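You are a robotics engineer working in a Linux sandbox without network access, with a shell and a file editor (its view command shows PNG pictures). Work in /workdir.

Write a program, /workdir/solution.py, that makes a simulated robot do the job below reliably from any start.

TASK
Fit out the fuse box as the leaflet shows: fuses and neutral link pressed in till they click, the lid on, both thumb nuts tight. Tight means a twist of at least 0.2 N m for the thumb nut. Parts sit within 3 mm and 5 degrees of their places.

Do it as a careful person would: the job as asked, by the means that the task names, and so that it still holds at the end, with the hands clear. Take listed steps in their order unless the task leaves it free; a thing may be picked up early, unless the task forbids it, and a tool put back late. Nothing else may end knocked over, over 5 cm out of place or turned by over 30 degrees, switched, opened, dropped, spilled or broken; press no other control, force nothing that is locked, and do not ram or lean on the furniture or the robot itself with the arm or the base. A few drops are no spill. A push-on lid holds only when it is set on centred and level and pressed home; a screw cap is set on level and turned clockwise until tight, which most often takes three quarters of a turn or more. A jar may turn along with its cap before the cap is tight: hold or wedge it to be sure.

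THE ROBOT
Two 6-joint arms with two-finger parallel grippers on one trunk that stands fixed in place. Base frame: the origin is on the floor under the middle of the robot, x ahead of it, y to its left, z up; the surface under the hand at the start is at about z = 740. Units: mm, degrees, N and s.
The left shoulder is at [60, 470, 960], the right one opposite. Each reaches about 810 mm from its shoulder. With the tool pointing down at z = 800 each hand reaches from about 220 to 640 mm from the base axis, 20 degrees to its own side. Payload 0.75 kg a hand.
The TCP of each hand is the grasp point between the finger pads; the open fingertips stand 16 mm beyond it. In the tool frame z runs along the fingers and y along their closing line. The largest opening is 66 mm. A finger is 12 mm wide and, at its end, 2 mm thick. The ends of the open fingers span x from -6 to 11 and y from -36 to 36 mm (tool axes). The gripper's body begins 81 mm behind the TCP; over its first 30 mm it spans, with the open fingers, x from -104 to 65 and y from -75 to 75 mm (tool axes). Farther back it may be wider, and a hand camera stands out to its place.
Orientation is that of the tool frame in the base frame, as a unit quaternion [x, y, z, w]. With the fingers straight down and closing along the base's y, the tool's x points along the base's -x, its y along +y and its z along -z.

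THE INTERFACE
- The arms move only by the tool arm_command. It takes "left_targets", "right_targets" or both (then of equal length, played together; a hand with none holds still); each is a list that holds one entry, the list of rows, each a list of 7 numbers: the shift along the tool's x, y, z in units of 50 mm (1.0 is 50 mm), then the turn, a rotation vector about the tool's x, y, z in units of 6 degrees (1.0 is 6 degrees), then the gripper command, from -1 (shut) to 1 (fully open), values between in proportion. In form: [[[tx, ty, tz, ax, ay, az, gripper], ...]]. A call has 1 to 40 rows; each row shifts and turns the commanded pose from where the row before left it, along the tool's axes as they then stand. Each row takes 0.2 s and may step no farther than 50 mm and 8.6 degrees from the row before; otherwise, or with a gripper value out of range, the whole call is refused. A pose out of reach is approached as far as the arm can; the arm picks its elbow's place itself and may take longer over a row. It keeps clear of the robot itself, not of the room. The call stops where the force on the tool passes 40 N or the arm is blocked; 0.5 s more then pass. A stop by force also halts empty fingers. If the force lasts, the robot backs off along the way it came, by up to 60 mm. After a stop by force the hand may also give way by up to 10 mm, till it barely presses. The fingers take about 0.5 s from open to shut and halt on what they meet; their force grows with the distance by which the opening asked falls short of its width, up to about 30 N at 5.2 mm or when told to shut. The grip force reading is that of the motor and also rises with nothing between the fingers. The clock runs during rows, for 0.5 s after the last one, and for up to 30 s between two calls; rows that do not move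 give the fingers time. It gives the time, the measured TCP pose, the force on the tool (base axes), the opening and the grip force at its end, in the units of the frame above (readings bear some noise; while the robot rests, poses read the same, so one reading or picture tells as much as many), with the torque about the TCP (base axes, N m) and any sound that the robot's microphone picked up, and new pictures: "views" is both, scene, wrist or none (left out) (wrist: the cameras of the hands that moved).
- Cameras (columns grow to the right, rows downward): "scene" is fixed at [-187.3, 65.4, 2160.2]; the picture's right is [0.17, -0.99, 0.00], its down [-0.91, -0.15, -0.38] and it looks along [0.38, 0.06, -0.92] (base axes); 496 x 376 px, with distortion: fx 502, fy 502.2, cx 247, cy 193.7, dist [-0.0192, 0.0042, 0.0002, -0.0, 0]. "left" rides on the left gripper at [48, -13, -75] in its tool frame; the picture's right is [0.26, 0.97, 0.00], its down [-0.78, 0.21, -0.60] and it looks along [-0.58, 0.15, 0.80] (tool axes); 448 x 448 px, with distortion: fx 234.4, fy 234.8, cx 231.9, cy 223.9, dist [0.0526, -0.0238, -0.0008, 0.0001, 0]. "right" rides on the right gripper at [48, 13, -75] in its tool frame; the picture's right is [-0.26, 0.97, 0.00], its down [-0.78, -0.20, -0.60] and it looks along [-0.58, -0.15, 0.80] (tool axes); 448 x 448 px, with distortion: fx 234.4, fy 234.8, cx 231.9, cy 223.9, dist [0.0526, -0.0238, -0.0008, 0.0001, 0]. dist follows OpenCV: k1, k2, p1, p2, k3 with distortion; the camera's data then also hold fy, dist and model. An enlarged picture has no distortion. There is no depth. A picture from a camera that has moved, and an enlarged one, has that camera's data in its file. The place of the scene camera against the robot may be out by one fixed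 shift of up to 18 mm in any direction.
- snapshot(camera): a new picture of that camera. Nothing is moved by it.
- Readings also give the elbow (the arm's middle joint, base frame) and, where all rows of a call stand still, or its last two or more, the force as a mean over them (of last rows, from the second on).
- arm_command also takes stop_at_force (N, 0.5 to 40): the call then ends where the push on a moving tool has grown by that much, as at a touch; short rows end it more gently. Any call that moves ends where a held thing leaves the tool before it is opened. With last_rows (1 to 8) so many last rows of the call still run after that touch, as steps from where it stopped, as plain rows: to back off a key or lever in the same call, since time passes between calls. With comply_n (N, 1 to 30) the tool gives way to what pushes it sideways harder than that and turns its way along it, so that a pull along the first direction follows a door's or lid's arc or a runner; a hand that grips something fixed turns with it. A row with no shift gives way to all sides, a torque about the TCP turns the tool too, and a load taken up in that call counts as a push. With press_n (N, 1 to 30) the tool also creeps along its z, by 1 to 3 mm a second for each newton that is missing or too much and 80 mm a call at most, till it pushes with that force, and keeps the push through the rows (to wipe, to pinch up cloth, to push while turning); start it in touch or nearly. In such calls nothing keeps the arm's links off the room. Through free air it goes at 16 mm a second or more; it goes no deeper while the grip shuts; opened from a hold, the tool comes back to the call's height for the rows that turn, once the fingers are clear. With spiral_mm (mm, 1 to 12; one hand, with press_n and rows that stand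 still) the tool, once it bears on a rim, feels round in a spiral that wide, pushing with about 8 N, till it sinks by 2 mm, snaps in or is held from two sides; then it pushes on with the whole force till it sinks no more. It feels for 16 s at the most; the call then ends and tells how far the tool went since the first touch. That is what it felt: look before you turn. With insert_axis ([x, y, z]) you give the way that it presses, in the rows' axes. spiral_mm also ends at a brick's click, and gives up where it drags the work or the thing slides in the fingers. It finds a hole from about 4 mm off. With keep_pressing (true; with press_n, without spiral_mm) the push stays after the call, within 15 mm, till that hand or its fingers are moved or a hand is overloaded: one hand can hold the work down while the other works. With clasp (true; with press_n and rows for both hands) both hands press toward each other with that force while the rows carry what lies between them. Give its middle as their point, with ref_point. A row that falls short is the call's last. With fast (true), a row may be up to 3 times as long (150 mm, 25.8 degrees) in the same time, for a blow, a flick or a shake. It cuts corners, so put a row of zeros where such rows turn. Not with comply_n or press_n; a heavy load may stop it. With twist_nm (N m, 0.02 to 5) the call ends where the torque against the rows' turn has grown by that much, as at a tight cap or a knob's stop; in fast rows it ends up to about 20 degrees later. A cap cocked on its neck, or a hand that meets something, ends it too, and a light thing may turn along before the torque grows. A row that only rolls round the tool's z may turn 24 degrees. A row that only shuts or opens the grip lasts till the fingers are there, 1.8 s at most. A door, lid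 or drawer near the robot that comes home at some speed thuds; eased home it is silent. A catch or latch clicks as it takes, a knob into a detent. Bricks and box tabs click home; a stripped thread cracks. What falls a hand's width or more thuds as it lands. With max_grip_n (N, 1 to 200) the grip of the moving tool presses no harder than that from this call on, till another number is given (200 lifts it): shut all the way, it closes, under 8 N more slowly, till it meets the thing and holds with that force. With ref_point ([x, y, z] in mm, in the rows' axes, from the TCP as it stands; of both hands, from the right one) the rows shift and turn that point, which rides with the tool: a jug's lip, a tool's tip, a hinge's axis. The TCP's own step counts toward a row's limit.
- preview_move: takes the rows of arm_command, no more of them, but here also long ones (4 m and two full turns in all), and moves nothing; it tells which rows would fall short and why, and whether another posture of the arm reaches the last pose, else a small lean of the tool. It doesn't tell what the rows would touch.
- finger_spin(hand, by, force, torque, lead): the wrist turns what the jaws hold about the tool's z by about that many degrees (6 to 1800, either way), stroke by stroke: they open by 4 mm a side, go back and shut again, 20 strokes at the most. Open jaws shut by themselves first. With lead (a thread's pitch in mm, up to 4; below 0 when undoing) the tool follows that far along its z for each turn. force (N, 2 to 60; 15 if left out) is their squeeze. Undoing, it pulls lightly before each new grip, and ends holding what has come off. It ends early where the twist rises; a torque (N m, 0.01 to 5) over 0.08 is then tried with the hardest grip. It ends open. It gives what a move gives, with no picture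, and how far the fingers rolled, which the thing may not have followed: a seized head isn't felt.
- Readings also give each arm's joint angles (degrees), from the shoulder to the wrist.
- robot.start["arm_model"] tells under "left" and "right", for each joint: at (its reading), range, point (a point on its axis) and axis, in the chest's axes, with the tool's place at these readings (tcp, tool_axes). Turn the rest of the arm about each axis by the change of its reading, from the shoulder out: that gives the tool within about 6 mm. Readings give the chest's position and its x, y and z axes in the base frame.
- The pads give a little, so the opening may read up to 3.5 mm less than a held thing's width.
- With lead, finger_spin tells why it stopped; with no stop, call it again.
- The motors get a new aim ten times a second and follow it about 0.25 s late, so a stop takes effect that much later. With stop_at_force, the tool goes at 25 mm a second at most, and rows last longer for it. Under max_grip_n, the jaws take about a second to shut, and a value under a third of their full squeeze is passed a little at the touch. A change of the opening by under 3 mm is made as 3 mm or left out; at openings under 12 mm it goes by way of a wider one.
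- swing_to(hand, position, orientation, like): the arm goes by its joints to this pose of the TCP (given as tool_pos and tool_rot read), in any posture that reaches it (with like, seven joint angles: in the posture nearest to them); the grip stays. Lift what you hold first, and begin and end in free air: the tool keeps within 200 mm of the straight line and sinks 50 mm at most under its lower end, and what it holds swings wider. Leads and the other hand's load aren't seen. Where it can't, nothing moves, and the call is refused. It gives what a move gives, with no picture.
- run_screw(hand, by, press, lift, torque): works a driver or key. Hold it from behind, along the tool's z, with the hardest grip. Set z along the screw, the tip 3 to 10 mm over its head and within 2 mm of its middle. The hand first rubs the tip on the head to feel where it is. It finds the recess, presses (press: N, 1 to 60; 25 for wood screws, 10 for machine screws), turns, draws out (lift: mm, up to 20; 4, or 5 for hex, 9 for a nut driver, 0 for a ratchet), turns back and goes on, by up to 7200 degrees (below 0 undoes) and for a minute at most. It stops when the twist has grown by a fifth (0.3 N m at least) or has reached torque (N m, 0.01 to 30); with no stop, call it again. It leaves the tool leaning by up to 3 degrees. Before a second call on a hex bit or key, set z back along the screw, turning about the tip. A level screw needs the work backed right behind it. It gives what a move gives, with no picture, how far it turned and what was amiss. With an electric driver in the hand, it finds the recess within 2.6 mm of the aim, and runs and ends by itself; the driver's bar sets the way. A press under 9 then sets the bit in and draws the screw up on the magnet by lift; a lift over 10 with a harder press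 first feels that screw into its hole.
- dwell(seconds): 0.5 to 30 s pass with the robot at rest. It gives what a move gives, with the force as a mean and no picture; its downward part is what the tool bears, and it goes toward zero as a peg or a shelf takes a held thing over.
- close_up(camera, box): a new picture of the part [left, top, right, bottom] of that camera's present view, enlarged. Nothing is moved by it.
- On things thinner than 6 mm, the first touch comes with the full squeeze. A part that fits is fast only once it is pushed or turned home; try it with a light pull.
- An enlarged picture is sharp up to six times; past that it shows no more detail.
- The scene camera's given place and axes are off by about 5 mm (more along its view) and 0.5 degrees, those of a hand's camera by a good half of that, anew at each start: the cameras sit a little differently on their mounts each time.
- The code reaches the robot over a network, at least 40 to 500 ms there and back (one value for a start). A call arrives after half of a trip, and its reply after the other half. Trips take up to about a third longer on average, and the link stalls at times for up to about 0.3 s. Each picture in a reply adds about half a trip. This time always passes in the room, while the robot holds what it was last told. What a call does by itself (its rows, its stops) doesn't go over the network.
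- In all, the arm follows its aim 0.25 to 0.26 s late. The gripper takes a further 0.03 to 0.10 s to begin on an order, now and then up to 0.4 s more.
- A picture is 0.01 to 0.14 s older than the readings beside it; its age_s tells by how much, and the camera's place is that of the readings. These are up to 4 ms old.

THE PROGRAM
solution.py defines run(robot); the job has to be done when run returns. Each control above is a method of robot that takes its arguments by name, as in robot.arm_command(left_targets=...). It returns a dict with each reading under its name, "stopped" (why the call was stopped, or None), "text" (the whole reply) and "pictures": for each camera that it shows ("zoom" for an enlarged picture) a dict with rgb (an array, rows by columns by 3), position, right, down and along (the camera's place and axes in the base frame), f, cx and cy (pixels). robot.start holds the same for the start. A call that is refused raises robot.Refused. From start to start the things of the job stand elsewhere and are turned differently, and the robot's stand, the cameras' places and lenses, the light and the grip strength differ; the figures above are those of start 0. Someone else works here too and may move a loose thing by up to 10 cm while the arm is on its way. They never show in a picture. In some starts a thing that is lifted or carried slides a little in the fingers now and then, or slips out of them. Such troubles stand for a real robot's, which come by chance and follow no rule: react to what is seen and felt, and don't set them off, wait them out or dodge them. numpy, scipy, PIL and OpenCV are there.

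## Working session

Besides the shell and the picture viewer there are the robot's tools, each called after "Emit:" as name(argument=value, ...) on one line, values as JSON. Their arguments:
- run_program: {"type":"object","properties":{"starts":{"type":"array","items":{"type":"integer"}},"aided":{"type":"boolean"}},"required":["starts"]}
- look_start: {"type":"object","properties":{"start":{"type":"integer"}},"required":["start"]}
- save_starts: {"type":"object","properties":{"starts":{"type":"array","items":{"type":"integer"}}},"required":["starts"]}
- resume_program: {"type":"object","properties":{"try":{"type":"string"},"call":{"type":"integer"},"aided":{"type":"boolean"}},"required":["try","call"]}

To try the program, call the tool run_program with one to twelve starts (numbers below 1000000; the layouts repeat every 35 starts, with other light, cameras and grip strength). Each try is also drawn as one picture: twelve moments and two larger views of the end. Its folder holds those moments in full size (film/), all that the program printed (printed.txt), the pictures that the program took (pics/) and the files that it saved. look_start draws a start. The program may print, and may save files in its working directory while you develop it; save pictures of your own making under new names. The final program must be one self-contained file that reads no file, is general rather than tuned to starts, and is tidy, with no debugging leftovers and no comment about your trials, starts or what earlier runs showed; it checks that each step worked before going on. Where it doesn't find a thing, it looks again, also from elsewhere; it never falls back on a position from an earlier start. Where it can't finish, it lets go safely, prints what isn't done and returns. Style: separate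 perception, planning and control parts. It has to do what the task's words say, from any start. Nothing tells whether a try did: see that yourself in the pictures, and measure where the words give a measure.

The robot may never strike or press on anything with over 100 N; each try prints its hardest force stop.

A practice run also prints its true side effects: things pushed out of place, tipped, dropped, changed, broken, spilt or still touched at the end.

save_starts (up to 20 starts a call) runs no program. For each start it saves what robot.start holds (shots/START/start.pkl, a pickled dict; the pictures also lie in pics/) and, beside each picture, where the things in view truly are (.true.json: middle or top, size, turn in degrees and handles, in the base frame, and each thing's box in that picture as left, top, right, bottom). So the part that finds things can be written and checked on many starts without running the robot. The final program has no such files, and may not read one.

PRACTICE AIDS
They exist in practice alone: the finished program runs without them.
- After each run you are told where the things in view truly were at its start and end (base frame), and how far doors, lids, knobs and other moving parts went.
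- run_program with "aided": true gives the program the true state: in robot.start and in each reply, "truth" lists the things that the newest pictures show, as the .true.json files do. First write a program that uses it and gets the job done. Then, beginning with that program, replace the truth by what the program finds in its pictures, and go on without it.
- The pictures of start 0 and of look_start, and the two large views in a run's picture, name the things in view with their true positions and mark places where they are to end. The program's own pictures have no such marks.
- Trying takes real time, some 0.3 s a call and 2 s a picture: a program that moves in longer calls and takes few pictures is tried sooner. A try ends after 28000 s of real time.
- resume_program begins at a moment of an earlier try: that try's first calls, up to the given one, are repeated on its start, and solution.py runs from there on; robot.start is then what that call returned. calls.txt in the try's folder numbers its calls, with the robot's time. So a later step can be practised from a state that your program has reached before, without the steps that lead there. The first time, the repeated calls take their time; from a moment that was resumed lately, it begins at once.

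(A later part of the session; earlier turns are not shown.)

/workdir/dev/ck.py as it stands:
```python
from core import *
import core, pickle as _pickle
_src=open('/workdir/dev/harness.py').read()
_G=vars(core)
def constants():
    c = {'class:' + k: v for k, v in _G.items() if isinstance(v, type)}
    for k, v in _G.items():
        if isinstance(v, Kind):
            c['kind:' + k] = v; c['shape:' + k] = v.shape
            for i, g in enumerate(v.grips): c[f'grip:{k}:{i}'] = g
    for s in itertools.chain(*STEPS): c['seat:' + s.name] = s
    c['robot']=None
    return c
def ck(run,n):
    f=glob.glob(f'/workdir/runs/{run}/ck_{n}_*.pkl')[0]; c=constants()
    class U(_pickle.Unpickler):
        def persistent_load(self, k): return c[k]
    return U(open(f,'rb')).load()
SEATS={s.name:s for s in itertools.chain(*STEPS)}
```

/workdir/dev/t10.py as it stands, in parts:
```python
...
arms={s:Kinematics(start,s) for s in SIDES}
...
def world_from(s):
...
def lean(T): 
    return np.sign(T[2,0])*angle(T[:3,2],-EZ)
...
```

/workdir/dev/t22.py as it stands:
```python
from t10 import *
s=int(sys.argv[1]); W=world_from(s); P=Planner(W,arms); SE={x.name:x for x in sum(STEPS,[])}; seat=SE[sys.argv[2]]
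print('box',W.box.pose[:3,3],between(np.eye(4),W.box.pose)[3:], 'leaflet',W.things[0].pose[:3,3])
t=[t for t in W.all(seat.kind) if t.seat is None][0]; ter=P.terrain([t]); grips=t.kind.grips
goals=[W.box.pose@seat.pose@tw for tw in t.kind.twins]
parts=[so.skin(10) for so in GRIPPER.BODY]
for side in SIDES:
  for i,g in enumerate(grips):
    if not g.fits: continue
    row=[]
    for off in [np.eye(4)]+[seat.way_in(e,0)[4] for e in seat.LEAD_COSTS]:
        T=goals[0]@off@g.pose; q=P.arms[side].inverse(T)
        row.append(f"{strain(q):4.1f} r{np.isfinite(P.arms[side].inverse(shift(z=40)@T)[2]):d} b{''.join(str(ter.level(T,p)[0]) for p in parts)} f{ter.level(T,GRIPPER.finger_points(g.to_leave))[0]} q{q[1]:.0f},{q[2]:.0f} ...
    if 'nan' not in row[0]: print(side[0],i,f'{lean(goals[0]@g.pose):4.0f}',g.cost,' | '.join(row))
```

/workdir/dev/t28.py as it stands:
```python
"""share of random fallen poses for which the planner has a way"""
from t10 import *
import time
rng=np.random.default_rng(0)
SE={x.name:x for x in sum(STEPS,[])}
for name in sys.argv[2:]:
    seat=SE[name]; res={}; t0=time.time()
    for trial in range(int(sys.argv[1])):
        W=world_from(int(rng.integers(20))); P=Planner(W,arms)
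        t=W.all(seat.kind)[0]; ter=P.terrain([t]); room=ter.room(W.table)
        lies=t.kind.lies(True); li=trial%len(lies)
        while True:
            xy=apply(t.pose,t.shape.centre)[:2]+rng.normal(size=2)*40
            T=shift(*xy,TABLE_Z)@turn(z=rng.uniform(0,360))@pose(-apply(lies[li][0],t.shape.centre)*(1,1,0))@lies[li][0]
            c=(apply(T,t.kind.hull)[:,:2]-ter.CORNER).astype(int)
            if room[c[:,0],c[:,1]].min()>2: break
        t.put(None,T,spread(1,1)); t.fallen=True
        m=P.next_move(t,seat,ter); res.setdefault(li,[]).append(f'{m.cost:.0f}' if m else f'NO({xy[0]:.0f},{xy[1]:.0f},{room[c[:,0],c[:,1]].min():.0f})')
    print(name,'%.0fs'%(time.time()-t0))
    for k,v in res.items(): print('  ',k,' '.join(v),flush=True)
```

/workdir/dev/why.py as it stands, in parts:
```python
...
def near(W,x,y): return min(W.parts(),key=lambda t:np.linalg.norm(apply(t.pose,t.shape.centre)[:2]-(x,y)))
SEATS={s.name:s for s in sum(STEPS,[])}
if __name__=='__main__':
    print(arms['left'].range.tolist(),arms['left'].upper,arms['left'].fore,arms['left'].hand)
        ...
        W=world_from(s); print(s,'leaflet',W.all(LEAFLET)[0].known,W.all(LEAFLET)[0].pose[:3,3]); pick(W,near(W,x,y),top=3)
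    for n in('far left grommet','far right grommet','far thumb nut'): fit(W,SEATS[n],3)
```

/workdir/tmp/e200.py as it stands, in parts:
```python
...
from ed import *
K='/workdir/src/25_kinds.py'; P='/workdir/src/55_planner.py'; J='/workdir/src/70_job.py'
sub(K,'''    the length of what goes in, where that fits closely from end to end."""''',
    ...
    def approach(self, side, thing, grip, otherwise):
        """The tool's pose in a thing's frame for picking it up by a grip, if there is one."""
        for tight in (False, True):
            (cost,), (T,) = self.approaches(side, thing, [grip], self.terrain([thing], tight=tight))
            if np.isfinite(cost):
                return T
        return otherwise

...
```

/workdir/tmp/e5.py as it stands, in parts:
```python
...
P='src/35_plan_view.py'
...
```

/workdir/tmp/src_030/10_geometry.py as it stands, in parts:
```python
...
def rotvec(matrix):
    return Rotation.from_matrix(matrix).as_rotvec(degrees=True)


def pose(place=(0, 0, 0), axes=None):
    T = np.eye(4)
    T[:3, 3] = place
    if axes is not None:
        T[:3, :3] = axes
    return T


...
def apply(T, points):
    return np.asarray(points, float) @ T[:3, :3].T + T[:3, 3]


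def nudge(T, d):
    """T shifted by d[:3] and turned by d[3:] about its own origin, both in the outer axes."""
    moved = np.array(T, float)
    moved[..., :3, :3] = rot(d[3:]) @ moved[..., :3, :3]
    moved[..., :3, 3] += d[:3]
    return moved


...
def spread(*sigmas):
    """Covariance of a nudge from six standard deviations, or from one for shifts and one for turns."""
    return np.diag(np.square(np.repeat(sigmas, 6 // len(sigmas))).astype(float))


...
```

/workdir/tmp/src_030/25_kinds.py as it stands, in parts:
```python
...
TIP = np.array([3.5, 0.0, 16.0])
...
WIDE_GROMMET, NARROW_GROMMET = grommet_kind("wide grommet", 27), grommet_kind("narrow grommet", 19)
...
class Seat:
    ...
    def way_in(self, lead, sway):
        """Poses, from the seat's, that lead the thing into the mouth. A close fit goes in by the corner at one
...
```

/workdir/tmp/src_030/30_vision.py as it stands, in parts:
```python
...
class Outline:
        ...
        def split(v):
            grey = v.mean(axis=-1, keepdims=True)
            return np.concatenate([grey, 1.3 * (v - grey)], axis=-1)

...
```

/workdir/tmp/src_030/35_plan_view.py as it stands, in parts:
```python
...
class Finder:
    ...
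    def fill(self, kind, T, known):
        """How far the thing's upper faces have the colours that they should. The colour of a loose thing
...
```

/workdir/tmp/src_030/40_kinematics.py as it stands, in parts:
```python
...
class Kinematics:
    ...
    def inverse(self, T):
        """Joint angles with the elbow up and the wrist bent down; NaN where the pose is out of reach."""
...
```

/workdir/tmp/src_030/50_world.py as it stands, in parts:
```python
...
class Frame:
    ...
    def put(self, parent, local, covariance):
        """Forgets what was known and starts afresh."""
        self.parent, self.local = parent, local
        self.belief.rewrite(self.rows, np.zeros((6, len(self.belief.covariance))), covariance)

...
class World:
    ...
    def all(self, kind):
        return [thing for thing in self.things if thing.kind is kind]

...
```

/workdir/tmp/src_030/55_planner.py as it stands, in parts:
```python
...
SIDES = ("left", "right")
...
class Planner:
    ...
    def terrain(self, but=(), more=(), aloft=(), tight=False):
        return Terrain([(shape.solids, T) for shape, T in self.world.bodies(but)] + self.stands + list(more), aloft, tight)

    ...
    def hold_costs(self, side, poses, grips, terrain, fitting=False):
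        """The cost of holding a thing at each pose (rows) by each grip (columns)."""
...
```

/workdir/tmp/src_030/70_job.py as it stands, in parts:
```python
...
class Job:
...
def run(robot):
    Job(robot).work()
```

```bash
cd /workdir; sed -i "s#'/workdir/src/#'src/#g" tmp/e200.py; python3 tmp/e200.py; cat dev/harness.py | cut -c1-220; sed -n 15,25p dev/ck.py | cut -c1-200; cat dev/build.sh
```

```text
# ---------------------------------------------------------------- development harness
import time as _time, glob as _glob, traceback as _tb, json as _json, os as _os
np.set_printoptions(precision=1, suppress=True, linewidth=170)
_G = globals()
def _constants():
    c = {'class:' + k: v for k, v in _G.items() if isinstance(v, type) and v.__module__ == Job.__module__}
    for k, v in _G.items():
        if isinstance(v, Kind):
            c['kind:' + k] = v; c['shape:' + k] = v.shape
            for i, g in enumerate(v.grips): c[f'grip:{k}:{i}'] = g
    for s in itertools.chain(*STEPS): c['seat:' + s.name] = s
    return c
def _save(job, path):
    ids = {id(v): k for k, v in _constants().items()}; ids[id(job.robot)] = 'robot'
    class P(_pickle.Pickler):
        def persistent_id(self, o): return ids.get(id(o))
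    for h in job.hands.values(): h.drive.reply = {k: v for k, v in h.drive.reply.items() if k != 'pictures'}
    with open(path, 'wb') as f: P(f).dump(job)
def _load(path, robot):
    c = _constants(); c['robot'] = robot
    class U(_pickle.Unpickler):
        def persistent_load(self, k): return c[k]
    with open(path, 'rb') as f: return U(f).load()
_S = dict(robot=None, log=None, t0=0, job=None)
def _say(*a):
    print(f"{_S['robot'].n:4d} {_time.time() - _S['t0']:5.0f}s", *a, file=_S['log'], flush=True)
def _wrap(cls, name, before=None, after=None):
    if not hasattr(cls, name): return
    fn = getattr(cls, name)
    def w(*a, **k):
        if before: before(*a, **k)
        r = fn(*a, **k)
        if after: after(r, *a, **k)
        return r
    setattr(cls, name, w)
def _name(world, frame):
    return f'{frame.kind.name}#{world.things.index(frame)}' if isinstance(frame, Thing) else 'fingers'
def _after_match(fit, world, view, camera, frame, shape, others, leeway=None, *a, **k):
    if fit.count < 8: return
    guess = frame.seen_from(camera)[0]; d = between(guess, fit.pose); R = camera.pose[:3, :3]
    _S['robot'].note('match', name=_name(world, frame), guess=guess, fit=fit.pose, support=fit.support, count=fit.count, camera=camera.pose,
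                     things=[(t.kind.name, t.pose) for t in world.things if t.known], tools={s: (h.pose, h.drive.gap) for s, h in _S['job'].hands.items()})
    _say(f"      see{'+' if leeway is not None else ' '} {_name(world, frame):18s} sup {fit.support:.2f} n {fit.count:3d} d", np.r_[R @ d[:3], R @ d[3:]])
def _ck(job, *a, **k):
    r = _S['robot']
    r.dwell(seconds=0.5)
    _save(job, f"ck_{r.n}_{r.clock:.1f}.pkl")
def _lean(T): return int(round(np.sign(T[2, 0]) * angle(T[:3, 2], -EZ)))
def _after_follow(r, hand, path, push=None):
    push = None if push is None else push[-1]
    d = hand.drive; e = between(d.kinematics.forward(path[-1]), d.tool); rep = d.reply
    snd = [l for l in rep['text'].split('\n') if any(w in l.lower() for w in ('sound', 'click', 'thud', 'crack', 'hear'))]
    _say(f"    {hand.side[0]} rows {len(path):2d} at", hand.pose[:3, 3], 'miss', e, 'F', np.array(rep[hand.side + '_force']), f'gap {d.gap:.1f}', '' if push is None else f'push {push}', snd or '')
_wrap(World, 'match', after=_after_match)
_wrap(Hand, 'follow', after=_after_follow)
_wrap(Hand, 'roll', after=lambda r, h, deg, *a, **k: _say(f'    roll {deg:.0f}', r, 'at', h.pose[:3, 3], f'q6 {h.drive.posture[5]:.1f} T {h.drive.twist:.2f} gap {h.drive.gap}', h.drive.reply[h.side + '_force'], h.drive.r
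_wrap(Hand, 'shut', after=lambda r, h, *a: _say('   shut', r, h.drive.reply[h.side + '_gripper_force']))
for _n in ('choose', 'survey', 'fit', 'hand_over', 'screw_on'): _wrap(Job, _n, before=_ck if _n in ('choose',) else None)
for _n in ('survey', 'calibrate', 'put_down', 'hand_over', 'withdraw', 'park', 'recover', 'catch_thread', 'screw_down', 'enter', 'press', 'hover', 'inspect', 'release', 'tighten', 'let_go', 'ready_nuts', 'sweep', 'review
    _wrap(Job, _n, before=(lambda n: lambda job, *a, **k: _say('  ' + n, *[x.side for x in a if isinstance(x, Hand)]))(_n))
_wrap(Job, 'take', before=lambda job, hand, thing, grip: _say('TAKE', hand.side, _name(job.world, thing), apply(thing.pose, thing.shape.centre), 'width', grip.width, 'lean', _lean(thing.pose @ grip.pose), 'q', hand.tool.
_wrap(Job, 'fit', before=lambda job, hand, seat, target: _say('FIT', hand.side, seat.name, 'lean', _lean(target @ hand.grip.pose), 'q', hand.tool.reading_for(target @ hand.grip.pose), 'offsets', hand.tool.offsets))
def _maybe_drop(job, hand, T):
    D = _S.get('drops')
    if hand.load and D and D[0][0] in hand.load.kind.name:
        _, axis, deg = D.pop(0); ter = job.terrain(hand); thing = hand.load
        if axis == 'seat':
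            P = shift(*deg) @ T
            P = job.clear_above(hand, P, ter, range(0, 70, 5))
        else:
            ax = thing.pose[:3, 'xyz'.index(axis)]
            for d, up, s in itertools.product((deg, 0.75 * deg, 0.5 * deg, 0), (50, 80, 110), SIGNS):
                P = nudge(hand.pose, np.r_[0, 0, up, s * d * ax])
                if hand.reaches(P) and strain(hand.tool.reading_for(P)) < 30 and ter.level(P, hand.bulk())[0] >= 4: break
            _say('TEST DROP', thing.kind.name, axis, s * d, up)
        job.travel(hand, P, ter)
        hand.drive.set_jaws(66); hand.drive.set_jaws(0)
        raise Trouble('test drop')
_wrap(Job, 'go_above', before=_maybe_drop)
_wrap(World, 'spot', after=lambda r, w, t, *a: _say('  SPOT', _name(w, t), apply(t.pose, t.shape.centre), 'up', t.pose[2, :3], 'yaw %.0f' % heading(t.pose)) if t.fallen or _S['robot'].n > 16 else None)
_holds = Seat.holds
def _h(T, share=1.0):
    r = _holds(T, share); _say('   HOLDS', share, r, between(np.eye(4), T)); return r
Seat.holds = staticmethod(_h)
_wrap(Seat, 'receives', after=lambda r, s, T, aim: _say('   RECEIVES', r, between(np.eye(4), T)))
_wrap(Job, 'tighten', after=lambda r, job, nut: _say('   NUT', between(nut.seat.pose, nut.local)))
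_wrap(Job, 'press', after=lambda r, job, hand, seat, goal, miss, clicks: _say('   PRESSED', seat.name, between(np.eye(4), miss()), 'clicks', hand.drive.clicks - clicks))
_wrap(Trouble, '__init__', before=lambda e, *a: _say('TROUBLE', *a))
def run(robot):
    robot = _Rec(robot); _S.update(robot=robot, log=open('dev.txt', 'w'), t0=_time.time())
    try:
        if robot.start['clock'] > 1:
            f = sorted(_glob.glob(f"/workdir/runs/*/ck_*_{robot.start['clock']:.1f}.pkl"))
            cfg = _json.load(open('/workdir/dev/cfg.json')) if _os.path.exists('/workdir/dev/cfg.json') else {}
            f = f[-1] if f else cfg['ck']
            job = _load(f, robot); robot.n = int(f.split('ck_')[1].split('_')[0]); _say('resumed', f)
            Job.get_ready = lambda job: True
        else:
            job = Job(robot)
        _S['job'] = job
        cfg = _json.load(open('/workdir/dev/cfg.json')) if _os.path.exists('/workdir/dev/cfg.json') else {}
        _st = _os.getcwd().split('start')[-1]
        only = cfg.get('only', {}).get(_st)
        _S['drops'] = cfg.get('drop', {}).get(_st)
        if only:
            _fill = Job.fill; Job.fill = lambda job, s: _fill(job, s) if any(o in s.name for o in only) else True
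        if cfg.get('script'): exec(open(cfg['script']).read(), dict(_G, job=job, robot=robot))
        else: job.work()
    except Exception:
        _say(_tb.format_exc()); print(_tb.format_exc()[-600:])
    print('calls', robot.n, 'real %.0f s' % (_time.time() - _S['t0']), 'cpu %.0f s' % _time.process_time())
    f=glob.glob(f'/workdir/runs/{run}/ck_{n}_*.pkl')[0]; c=constants()
    class U(_pickle.Unpickler):
        def persistent_load(self, k): return c[k]
    return U(open(f,'rb')).load()
SEATS={s.name:s for s in itertools.chain(*STEPS)}
#!/bin/bash
cd /workdir
if [ "$1" = dev ]; then cat src/*.py dev/rec.py dev/harness.py > solution.py; else cat src/*.py > solution.py; fi
python3 -c "exec(open('solution.py').read())" && wc -l solution.py
```

```bash
cd /workdir/dev; sed -i 's/itertools.chain(\*STEPS): c/SEATS: c/; s/^SEATS={s.name:s for s in itertools.chain(\*STEPS)}/SE={s.name:s for s in SEATS}/' ck.py harness.py; sed -i 's/sum(STEPS,\[\])/SEATS/' dry.py t10.py t13.py t22.py t28.py; sed -i 's/^SEATS={s.name:s for s in sum(STEPS,\[\])}/SE={s.name:s for s in SEATS}/; s/SEATS\[n\]/SE[n]/' why.py; sed -i "s/'ready_nuts'/'look_ahead'/" harness.py
cat > t11.py <<'EOF'
"""Planner-only run of the whole job. usage: t11.py [-v] [seed=N] [jit=MM] LAYOUT..."""
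from t10 import *
OPT={a.split('=')[0]:float(a.split('=')[1]) for a in sys.argv if '=' in a}
class R:
    Refused=KeyError
def plan(W):
    job=Job.__new__(Job); job.world=W; job.planner=Planner(W,arms); job.robot=R; job.upset=False; H={}; out=[]; n=[0]
    job.held=lambda:dict(H); job.review=lambda t:None; job.tighten=lambda t:None
    def rec(): raise StopIteration
    job.recover=rec
    def carry(seat,m,t):
        n[0]+=1; note=''
        if t not in H:
            A=job.planner.approach(m.side,t,m.grip,m.grip.pose); d=rotvec((t.pose@A)[:3,:3]@(t.pose@m.grip.pose)[:3,:3].T)
            if np.linalg.norm(d)>1: note='skew%s'%np.round(d).astype(int).tolist()
        if m.cost>OPT.get('show',38) or note or seat is not cur[0]: out.append(f"{'EARLY ' if seat is not cur[0] else ''}{seat.name}@{cur[0].name if seat is not cur[0] else ''}:{m.side[0]}{m.cost:.0f}{'!' if m.final else '^' if m.onward else '>'}{apply(t.pose,t.shape.centre)[:2].round().astype(int).tolist()}{note}")
        H.clear(); t.put(None,m.target,spread(1,1))
        if m.final: t.put(W.box,seat.pose,spread(1,1)); t.seat=seat
        elif m.onward: H[t]=(SIDES[m.side=='left'],m.onward)
    job.carry=carry; cur=[None]
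    for seat in SEATS:
        cur[0]=seat
        if not any(t.known and t.seat is None for t in W.all(seat.kind)): out.append(seat.name+':none'); continue
        try: job.fill(seat)
        except StopIteration:
            t=[t for t in W.all(seat.kind) if t.known and t.seat is None][0]; out.append('FAIL '+seat.name+str(apply(t.pose,t.shape.centre).round())); job.upset=False; H.clear(); t.put(W.box,seat.pose,spread(1,1)); t.seat=seat
    return n[0],out
import core; core.print=lambda *a:None
if __name__=='__main__':
  for s in [int(a) for a in sys.argv[1:] if a.isdigit()]:
    W=world_from(s); t0=time.time(); rng=np.random.default_rng(s+100*int(OPT.get('seed',0)))
    if 'jit' in OPT:
        common=np.r_[rng.normal(size=2)*OPT['jit'],0,0,0,0]
        for t in W.things:
            if t.known and t.parent is None: t.local=nudge(t.local,common+np.r_[rng.normal(size=2)*0.5,0,0,0,rng.normal()*0.7])
    n,out=plan(W); print(s,W.box.pose[:2,3].round(),'%.0fs'%(time.time()-t0),n,'moves',' | '.join(out),flush=True)
EOF
(python3 t11.py 21 25 > ../tmp/o1.txt 2>&1 &  python3 t11.py 27 30 > ../tmp/o2.txt 2>&1; wait); cat ../tmp/o1.txt ../tmp/o2.txt
```

```text
21 [423. 100.] 73s 24 moves EARLY near thumb nut@far right grommet:l32>[559, 55]
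25 [423. 100.] 73s 23 moves near grommet@:r44![579, -33]skew[0, -10, 7] | fuse L3@:r41>[238, 0]
27 [473.  50.] 152s 23 moves far right grommet@:r53>[294, -285] | far right grommet@:l44![300, -10] | EARLY near thumb nut@lid:r32>[613, -67]
30 [473. 150.] 47s 28 moves far right grommet@:l34![624, 259]skew[0, 0, 14] | fuse L3@:l77>[612, 22]skew[-10, 0, -14]
```

```bash
cd /workdir/dev; python3 -c "
import cProfile,pstats,sys
from t11 import *
W=world_from(21)
cProfile.run('print(plan(W))','/tmp/prof')
pstats.Stats('/tmp/prof').sort_stats('cumtime').print_stats(22)
" | cut -c1-160 | tail -32
```

```text
Thu Dec 31 14:38:19 2026    /tmp/prof

         3088061 function calls (3082104 primitive calls) in 30.207 seconds

   Ordered by: cumulative time
   List reduced from 272 to 22 due to restriction <22>

   ncalls  tottime  percall  cumtime  percall filename:lineno(function)
        1    0.000    0.000   30.207   30.207 {built-in method builtins.exec}
        1    0.000    0.000   30.207   30.207 <string>:1(<module>)
        1    0.000    0.000   30.207   30.207 /workdir/dev/t11.py:6(plan)
       15    0.000    0.000   30.201    2.013 /workdir/src/70_job.py:561(fill)
       30    0.000    0.000   30.201    1.007 /workdir/src/70_job.py:525(persist)
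       38    0.000    0.000   21.953    0.578 /workdir/src/70_job.py:563(<lambda>)
       38    0.002    0.000   21.953    0.578 /workdir/src/70_job.py:505(advance)
       23    0.017    0.001   21.003    0.913 /workdir/src/70_job.py:479(choose)
       36    0.002    0.000   20.220    0.562 /workdir/src/55_planner.py:227(next_move)
      598    0.198    0.000   18.461    0.031 /workdir/src/55_planner.py:143(hold_costs)
      598    0.122    0.000   18.215    0.030 /workdir/src/55_planner.py:131(tool_costs)
     1454    8.566    0.006   17.245    0.012 /workdir/src/55_planner.py:81(level)
       19    0.007    0.000   12.957    0.682 /workdir/src/55_planner.py:284(relay)
       16    0.000    0.000    8.248    0.515 /workdir/src/70_job.py:562(<lambda>)
       16    0.002    0.000    8.248    0.515 /workdir/src/70_job.py:515(look_ahead)
       91    0.058    0.001    8.198    0.090 /workdir/src/55_planner.py:259(early_move)
   163063    8.116    0.000    8.116    0.000 {method 'reduce' of 'numpy.ufunc' objects}
      173    0.004    0.000    7.576    0.044 /workdir/src/55_planner.py:128(terrain)
      173    0.268    0.002    7.568    0.044 /workdir/src/55_planner.py:56(__init__)
      106    0.003    0.000    7.323    0.069 /workdir/src/55_planner.py:248(pick_cost)
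     2488    0.008    0.000    6.950    0.003 {method 'all' of 'numpy.ndarray' objects}
```

```bash
cd /workdir/dev; export OMP_NUM_THREADS=1 OPENBLAS_NUM_THREADS=1 OPENCV_FOR_THREADS_NUM=1; (timeout 570 python3 t11.py $(seq 0 2 31) > ../tmp/o1.txt 2>&1 &  timeout 570 python3 t11.py $(seq 1 2 31) > ../tmp/o2.txt 2>&1; wait); cat ../tmp/o1.txt ../tmp/o2.txt | sort -n | cut -c1-330
```

```text
0 [423. 250.] 33s 23 moves 
1 [423. 100.] 34s 25 moves 
2 [423. 200.] 32s 22 moves 
3 [423. 250.] 34s 24 moves fuse L3@:r55>[630, -59]
4 [423. 200.] 31s 23 moves 
5 [473. 100.] 39s 26 moves 
6 [423. 250.] 30s 23 moves fuse L3@:l39>[505, 112]
7 [423. 200.] 34s 24 moves 
8 [423. 150.] 41s 27 moves 
9 [423. 250.] 29s 22 moves fuse L3@:r41>[666, -143]
10 [423. 200.] 28s 21 moves EARLY near thumb nut@far right grommet:l25>[580, 140]
11 [423. 100.] 30s 24 moves 
12 [423. 100.] 28s 23 moves EARLY far right grommet@far left grommet:l34>[541, 131]
13 [473. 200.] 38s 25 moves EARLY near thumb nut@partition 1:l29>[610, 136]
14 [423. 250.] 28s 22 moves 
15 [423. 200.] 34s 25 moves fuse L3@:l39>[563, 68]
16 [423. 100.] 27s 21 moves far right grommet@:l27![241, 103]skew[0, 0, -14]
17 [423. 150.] 41s 26 moves EARLY near thumb nut@lid:l25>[567, 112]
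18 [373. 300.] 30s 26 moves EARLY fuse L3@fuse L2:l45>[229, 246]
19 [473. 250.] 38s 24 moves EARLY near thumb nut@partition 2:l24>[625, 187]
20 [423. 200.] 35s 24 moves 
21 [423. 100.] 29s 24 moves EARLY near thumb nut@far right grommet:l32>[559, 55]
22 [473. 250.] 29s 21 moves 
23 [423. 150.] 35s 25 moves 
24 [473. 150.] 43s 26 moves fuse L2@:l41>[480, 11] | fuse L3@:l71>[575, 18]skew[0, 5, 14]
25 [423. 100.] 26s 23 moves near grommet@:r44![579, -33]skew[0, -10, 7] | fuse L3@:r41>[238, 0]
26 [473. 250.] 29s 23 moves fuse L3@:r40>[636, -111]
27 [473.  50.] 59s 23 moves far right grommet@:r53>[294, -285] | far right grommet@:l44![300, -10] | EARLY near thumb nut@lid:r32>[613, -67]
28 [423. 100.] 29s 26 moves 
29 [423. 150.] 31s 23 moves 
30 [473. 150.] 47s 28 moves far right grommet@:l34![624, 259]skew[0, 0, 14] | fuse L3@:l77>[612, 22]skew[-10, 0, -14]
31 [423. 100.] 32s 24 moves fuse L3@:l52>[520, -47]skew[0, -5, 7]
```

```bash
cd /workdir/dev; export OMP_NUM_THREADS=1 OPENBLAS_NUM_THREADS=1 OPENCV_FOR_THREADS_NUM=1; (timeout 570 python3 dry.py 27 21 24 > ../tmp/o1.txt 2>&1 &  timeout 570 python3 dry.py 25 30 31 5 > ../tmp/o2.txt 2>&1; wait); cat ../tmp/o1.txt ../tmp/o2.txt | cut -c1-530
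```

```text
27 box [473.  50.] 65s calls 382 pics 159 rows 2328 {'survey': 7, 'take': 8} done 1 
   notes ["far right grommet: the narrow grommet didn't go home", "far right grommet: the narrow grommet didn't go home", "far right grommet: the narrow grommet didn't go home", "far right grommet: the narrow grommet didn't go home", "far right grommet: the narrow grommet didn't go home", "far right grommet: the narrow grommet didn't go home", 'Not done: far right grommet, near grommet, fuse L1, fuse L2, fuse L3, neutral link, partition 1, partition 2, partition 3, green cover, yellow cover, lid, far thumb nut, near thumb nu
   hits ['enter:hand/fuse box 2', 'enter:hand/fuse box 4', 'enter:hand/fuse box 3']
21 box [423. 100.] 66s calls 562 pics 151 rows 4593 {'survey': 1, 'take': 22, 'hand_over': 2} done 15 
   notes [] 
   hits []
24 box [473. 150.] 82s calls 594 pics 162 rows 4776 {'survey': 1, 'take': 23, 'hand_over': 3} done 15 
   notes [] 
   hits []
25 box [423. 100.] 66s calls 547 pics 153 rows 4353 {'survey': 1, 'take': 21, 'hand_over': 2} done 15 
   notes [] 
   hits []
30 box [473. 150.] 91s calls 625 pics 168 rows 5190 {'survey': 1, 'take': 25, 'hand_over': 3} done 15 
   notes [] 
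   hits []
31 box [423. 100.] 68s calls 567 pics 156 rows 4431 {'survey': 1, 'take': 22, 'hand_over': 2} done 15 
   notes [] 
   hits []
5 box [473. 100.] 77s calls 599 pics 162 rows 4875 {'survey': 1, 'take': 24, 'hand_over': 2} done 15 
   notes [] 
   hits []
```

```bash
cd /workdir/dev; export OMP_NUM_THREADS=1; cat > t46.py <<'EOF'
from t10 import *
W=world_from(27); P=Planner(W,arms); seat=SEATS[1]; t=W.all(NARROW_GROMMET)[0]
t.put(W.box,SEATS[0].pose,spread(1,1)); t=W.all(NARROW_GROMMET)[1]
ter=P.terrain([t],tight=True); grips=t.kind.grips; goals=W.box.pose@seat.pose@np.array(t.kind.twins)
for side in SIDES:
  for tilt in P.tilts(side,seat):
    c=P.hold_costs(side,nudge(goals,tilt),grips,ter,True)
    sl={lead:P.hold_costs(side,nudge(goals@seat.way_in(lead,0)[4],tilt),grips,ter,True) for lead in seat.LEAD_COSTS}
    for i,j in np.argwhere(np.isfinite(c)):
        T=nudge(goals[i],tilt)@grips[j].pose
        if np.isfinite([s[i,j] for s in sl.values()]).any(): print(side,np.linalg.norm(tilt).round(),i,j,'lean %.0f'%lean(T),apply(grips[j].pose,TIP),'c %.0f'%c[i,j],{k:round(float(s[i,j]),0) for k,s in sl.items()},arms[side].inverse(T))
EOF
python3 t46.py | cut -c1-200 | head -50
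```

```text
left 5.0 0 54 lean -42 [-7.  0. 17.] c 20 {-8.0: inf, 8.0: inf, -5.0: inf, 5.0: 26.0} [ 33.09  67.12  40.81  42.4   51.16 -80.07]
left 5.0 1 57 lean -42 [ 7.  0. 17.] c 20 {-8.0: inf, 8.0: inf, -5.0: 26.0, 5.0: inf} [ 33.09  67.12  40.81  42.4   51.16 -80.07]
left 6.0 0 46 lean -35 [ 0.  0. 18.] c 17 {-8.0: inf, 8.0: inf, -5.0: inf, 5.0: 21.0} [ 34.48  66.63  38.5   31.84  53.54 -71.8 ]
left 6.0 1 45 lean -35 [ 0.  0. 18.] c 17 {-8.0: inf, 8.0: inf, -5.0: 21.0, 5.0: inf} [ 34.48  66.63  38.5   31.84  53.54 -71.8 ]
left 7.0 0 18 lean -41 [ 0.  0. 13.] c 26 {-8.0: inf, 8.0: inf, -5.0: 12.0, 5.0: inf} [ 33.33  65.08  44.97  40.61  48.26 -81.12]
left 7.0 0 40 lean -41 [ 0.  0. 18.] c 27 {-8.0: inf, 8.0: inf, -5.0: 13.0, 5.0: inf} [ 33.36  64.35  45.46  40.47  48.43 -80.87]
left 7.0 0 46 lean -36 [ 0.  0. 18.] c 19 {-8.0: inf, 8.0: inf, -5.0: inf, 5.0: 21.0} [ 34.67  65.6   40.66  31.92  51.7  -72.75]
left 7.0 0 52 lean -37 [-7.  0. 17.] c 21 {-8.0: inf, 8.0: inf, -5.0: inf, 5.0: 15.0} [ 34.96  66.9   38.64  32.72  51.87 -72.7 ]
left 7.0 0 54 lean -42 [-7.  0. 17.] c 22 {-8.0: inf, 8.0: inf, -5.0: 16.0, 5.0: inf} [ 33.43  65.42  44.44  43.13  48.06 -82.63]
left 7.0 1 3 lean -41 [ 0.  0. 13.] c 26 {-8.0: inf, 8.0: inf, -5.0: inf, 5.0: 12.0} [ 33.33  65.08  44.97  40.61  48.26 -81.12]
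left 7.0 1 25 lean -41 [ 0.  0. 18.] c 27 {-8.0: inf, 8.0: inf, -5.0: inf, 5.0: 13.0} [ 33.36  64.35  45.46  40.47  48.43 -80.87]
left 7.0 1 45 lean -36 [ 0.  0. 18.] c 19 {-8.0: inf, 8.0: inf, -5.0: 21.0, 5.0: inf} [ 34.67  65.6   40.66  31.92  51.7  -72.75]
left 7.0 1 57 lean -42 [ 7.  0. 17.] c 22 {-8.0: inf, 8.0: inf, -5.0: inf, 5.0: 16.0} [ 33.43  65.42  44.44  43.13  48.06 -82.63]
left 7.0 1 59 lean -37 [ 7.  0. 17.] c 21 {-8.0: inf, 8.0: inf, -5.0: 15.0, 5.0: inf} [ 34.96  66.9   38.64  32.72  51.87 -72.7 ]
left 8.0 0 16 lean -31 [ 0.  0. 13.] c 17 {-8.0: inf, 8.0: inf, -5.0: inf, 5.0: 19.0} [ 36.17  67.52  35.9   24.1   54.5  -66.27]
left 8.0 0 18 lean -41 [ 0.  0. 13.] c 25 {-8.0: inf, 8.0: inf, -5.0: 11.0, 5.0: inf} [ 33.5   64.32  46.62  40.94  46.73 -82.28]
left 8.0 0 38 lean -31 [ 0.  0. 18.] c 18 {-8.0: inf, 8.0: inf, -5.0: inf, 5.0: 20.0} [ 36.21  66.77  36.45  24.03  54.66 -66.12]
left 8.0 0 40 lean -41 [ 0.  0. 18.] c 26 {-8.0: inf, 8.0: inf, -5.0: 11.0, 5.0: inf} [ 33.54  63.58  47.13  40.79  46.88 -82.04]
left 8.0 0 52 lean -37 [-7.  0. 17.] c 20 {-8.0: inf, 8.0: inf, -5.0: inf, 5.0: 14.0} [ 35.15  65.91  40.74  32.84  50.06 -73.68]
left 8.0 0 54 lean -43 [-7.  0. 17.] c 21 {-8.0: inf, 8.0: inf, -5.0: 14.0, 5.0: inf} [ 33.6   64.65  46.1   43.53  46.56 -83.89]
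left 8.0 1 3 lean -41 [ 0.  0. 13.] c 25 {-8.0: inf, 8.0: inf, -5.0: inf, 5.0: 11.0} [ 33.5   64.32  46.62  40.94  46.73 -82.28]
left 8.0 1 5 lean -31 [ 0.  0. 13.] c 17 {-8.0: inf, 8.0: inf, -5.0: 19.0, 5.0: inf} [ 36.17  67.52  35.9   24.1   54.5  -66.27]
left 8.0 1 25 lean -41 [ 0.  0. 18.] c 26 {-8.0: inf, 8.0: inf, -5.0: inf, 5.0: 11.0} [ 33.54  63.58  47.13  40.79  46.88 -82.04]
left 8.0 1 27 lean -31 [ 0.  0. 18.] c 18 {-8.0: inf, 8.0: inf, -5.0: 20.0, 5.0: inf} [ 36.21  66.77  36.45  24.03  54.66 -66.12]
left 8.0 1 57 lean -43 [ 7.  0. 17.] c 21 {-8.0: inf, 8.0: inf, -5.0: inf, 5.0: 14.0} [ 33.6   64.65  46.1   43.53  46.56 -83.89]
left 8.0 1 59 lean -37 [ 7.  0. 17.] c 20 {-8.0: inf, 8.0: inf, -5.0: 14.0, 5.0: inf} [ 35.15  65.91  40.74  32.84  50.06 -73.68]
```

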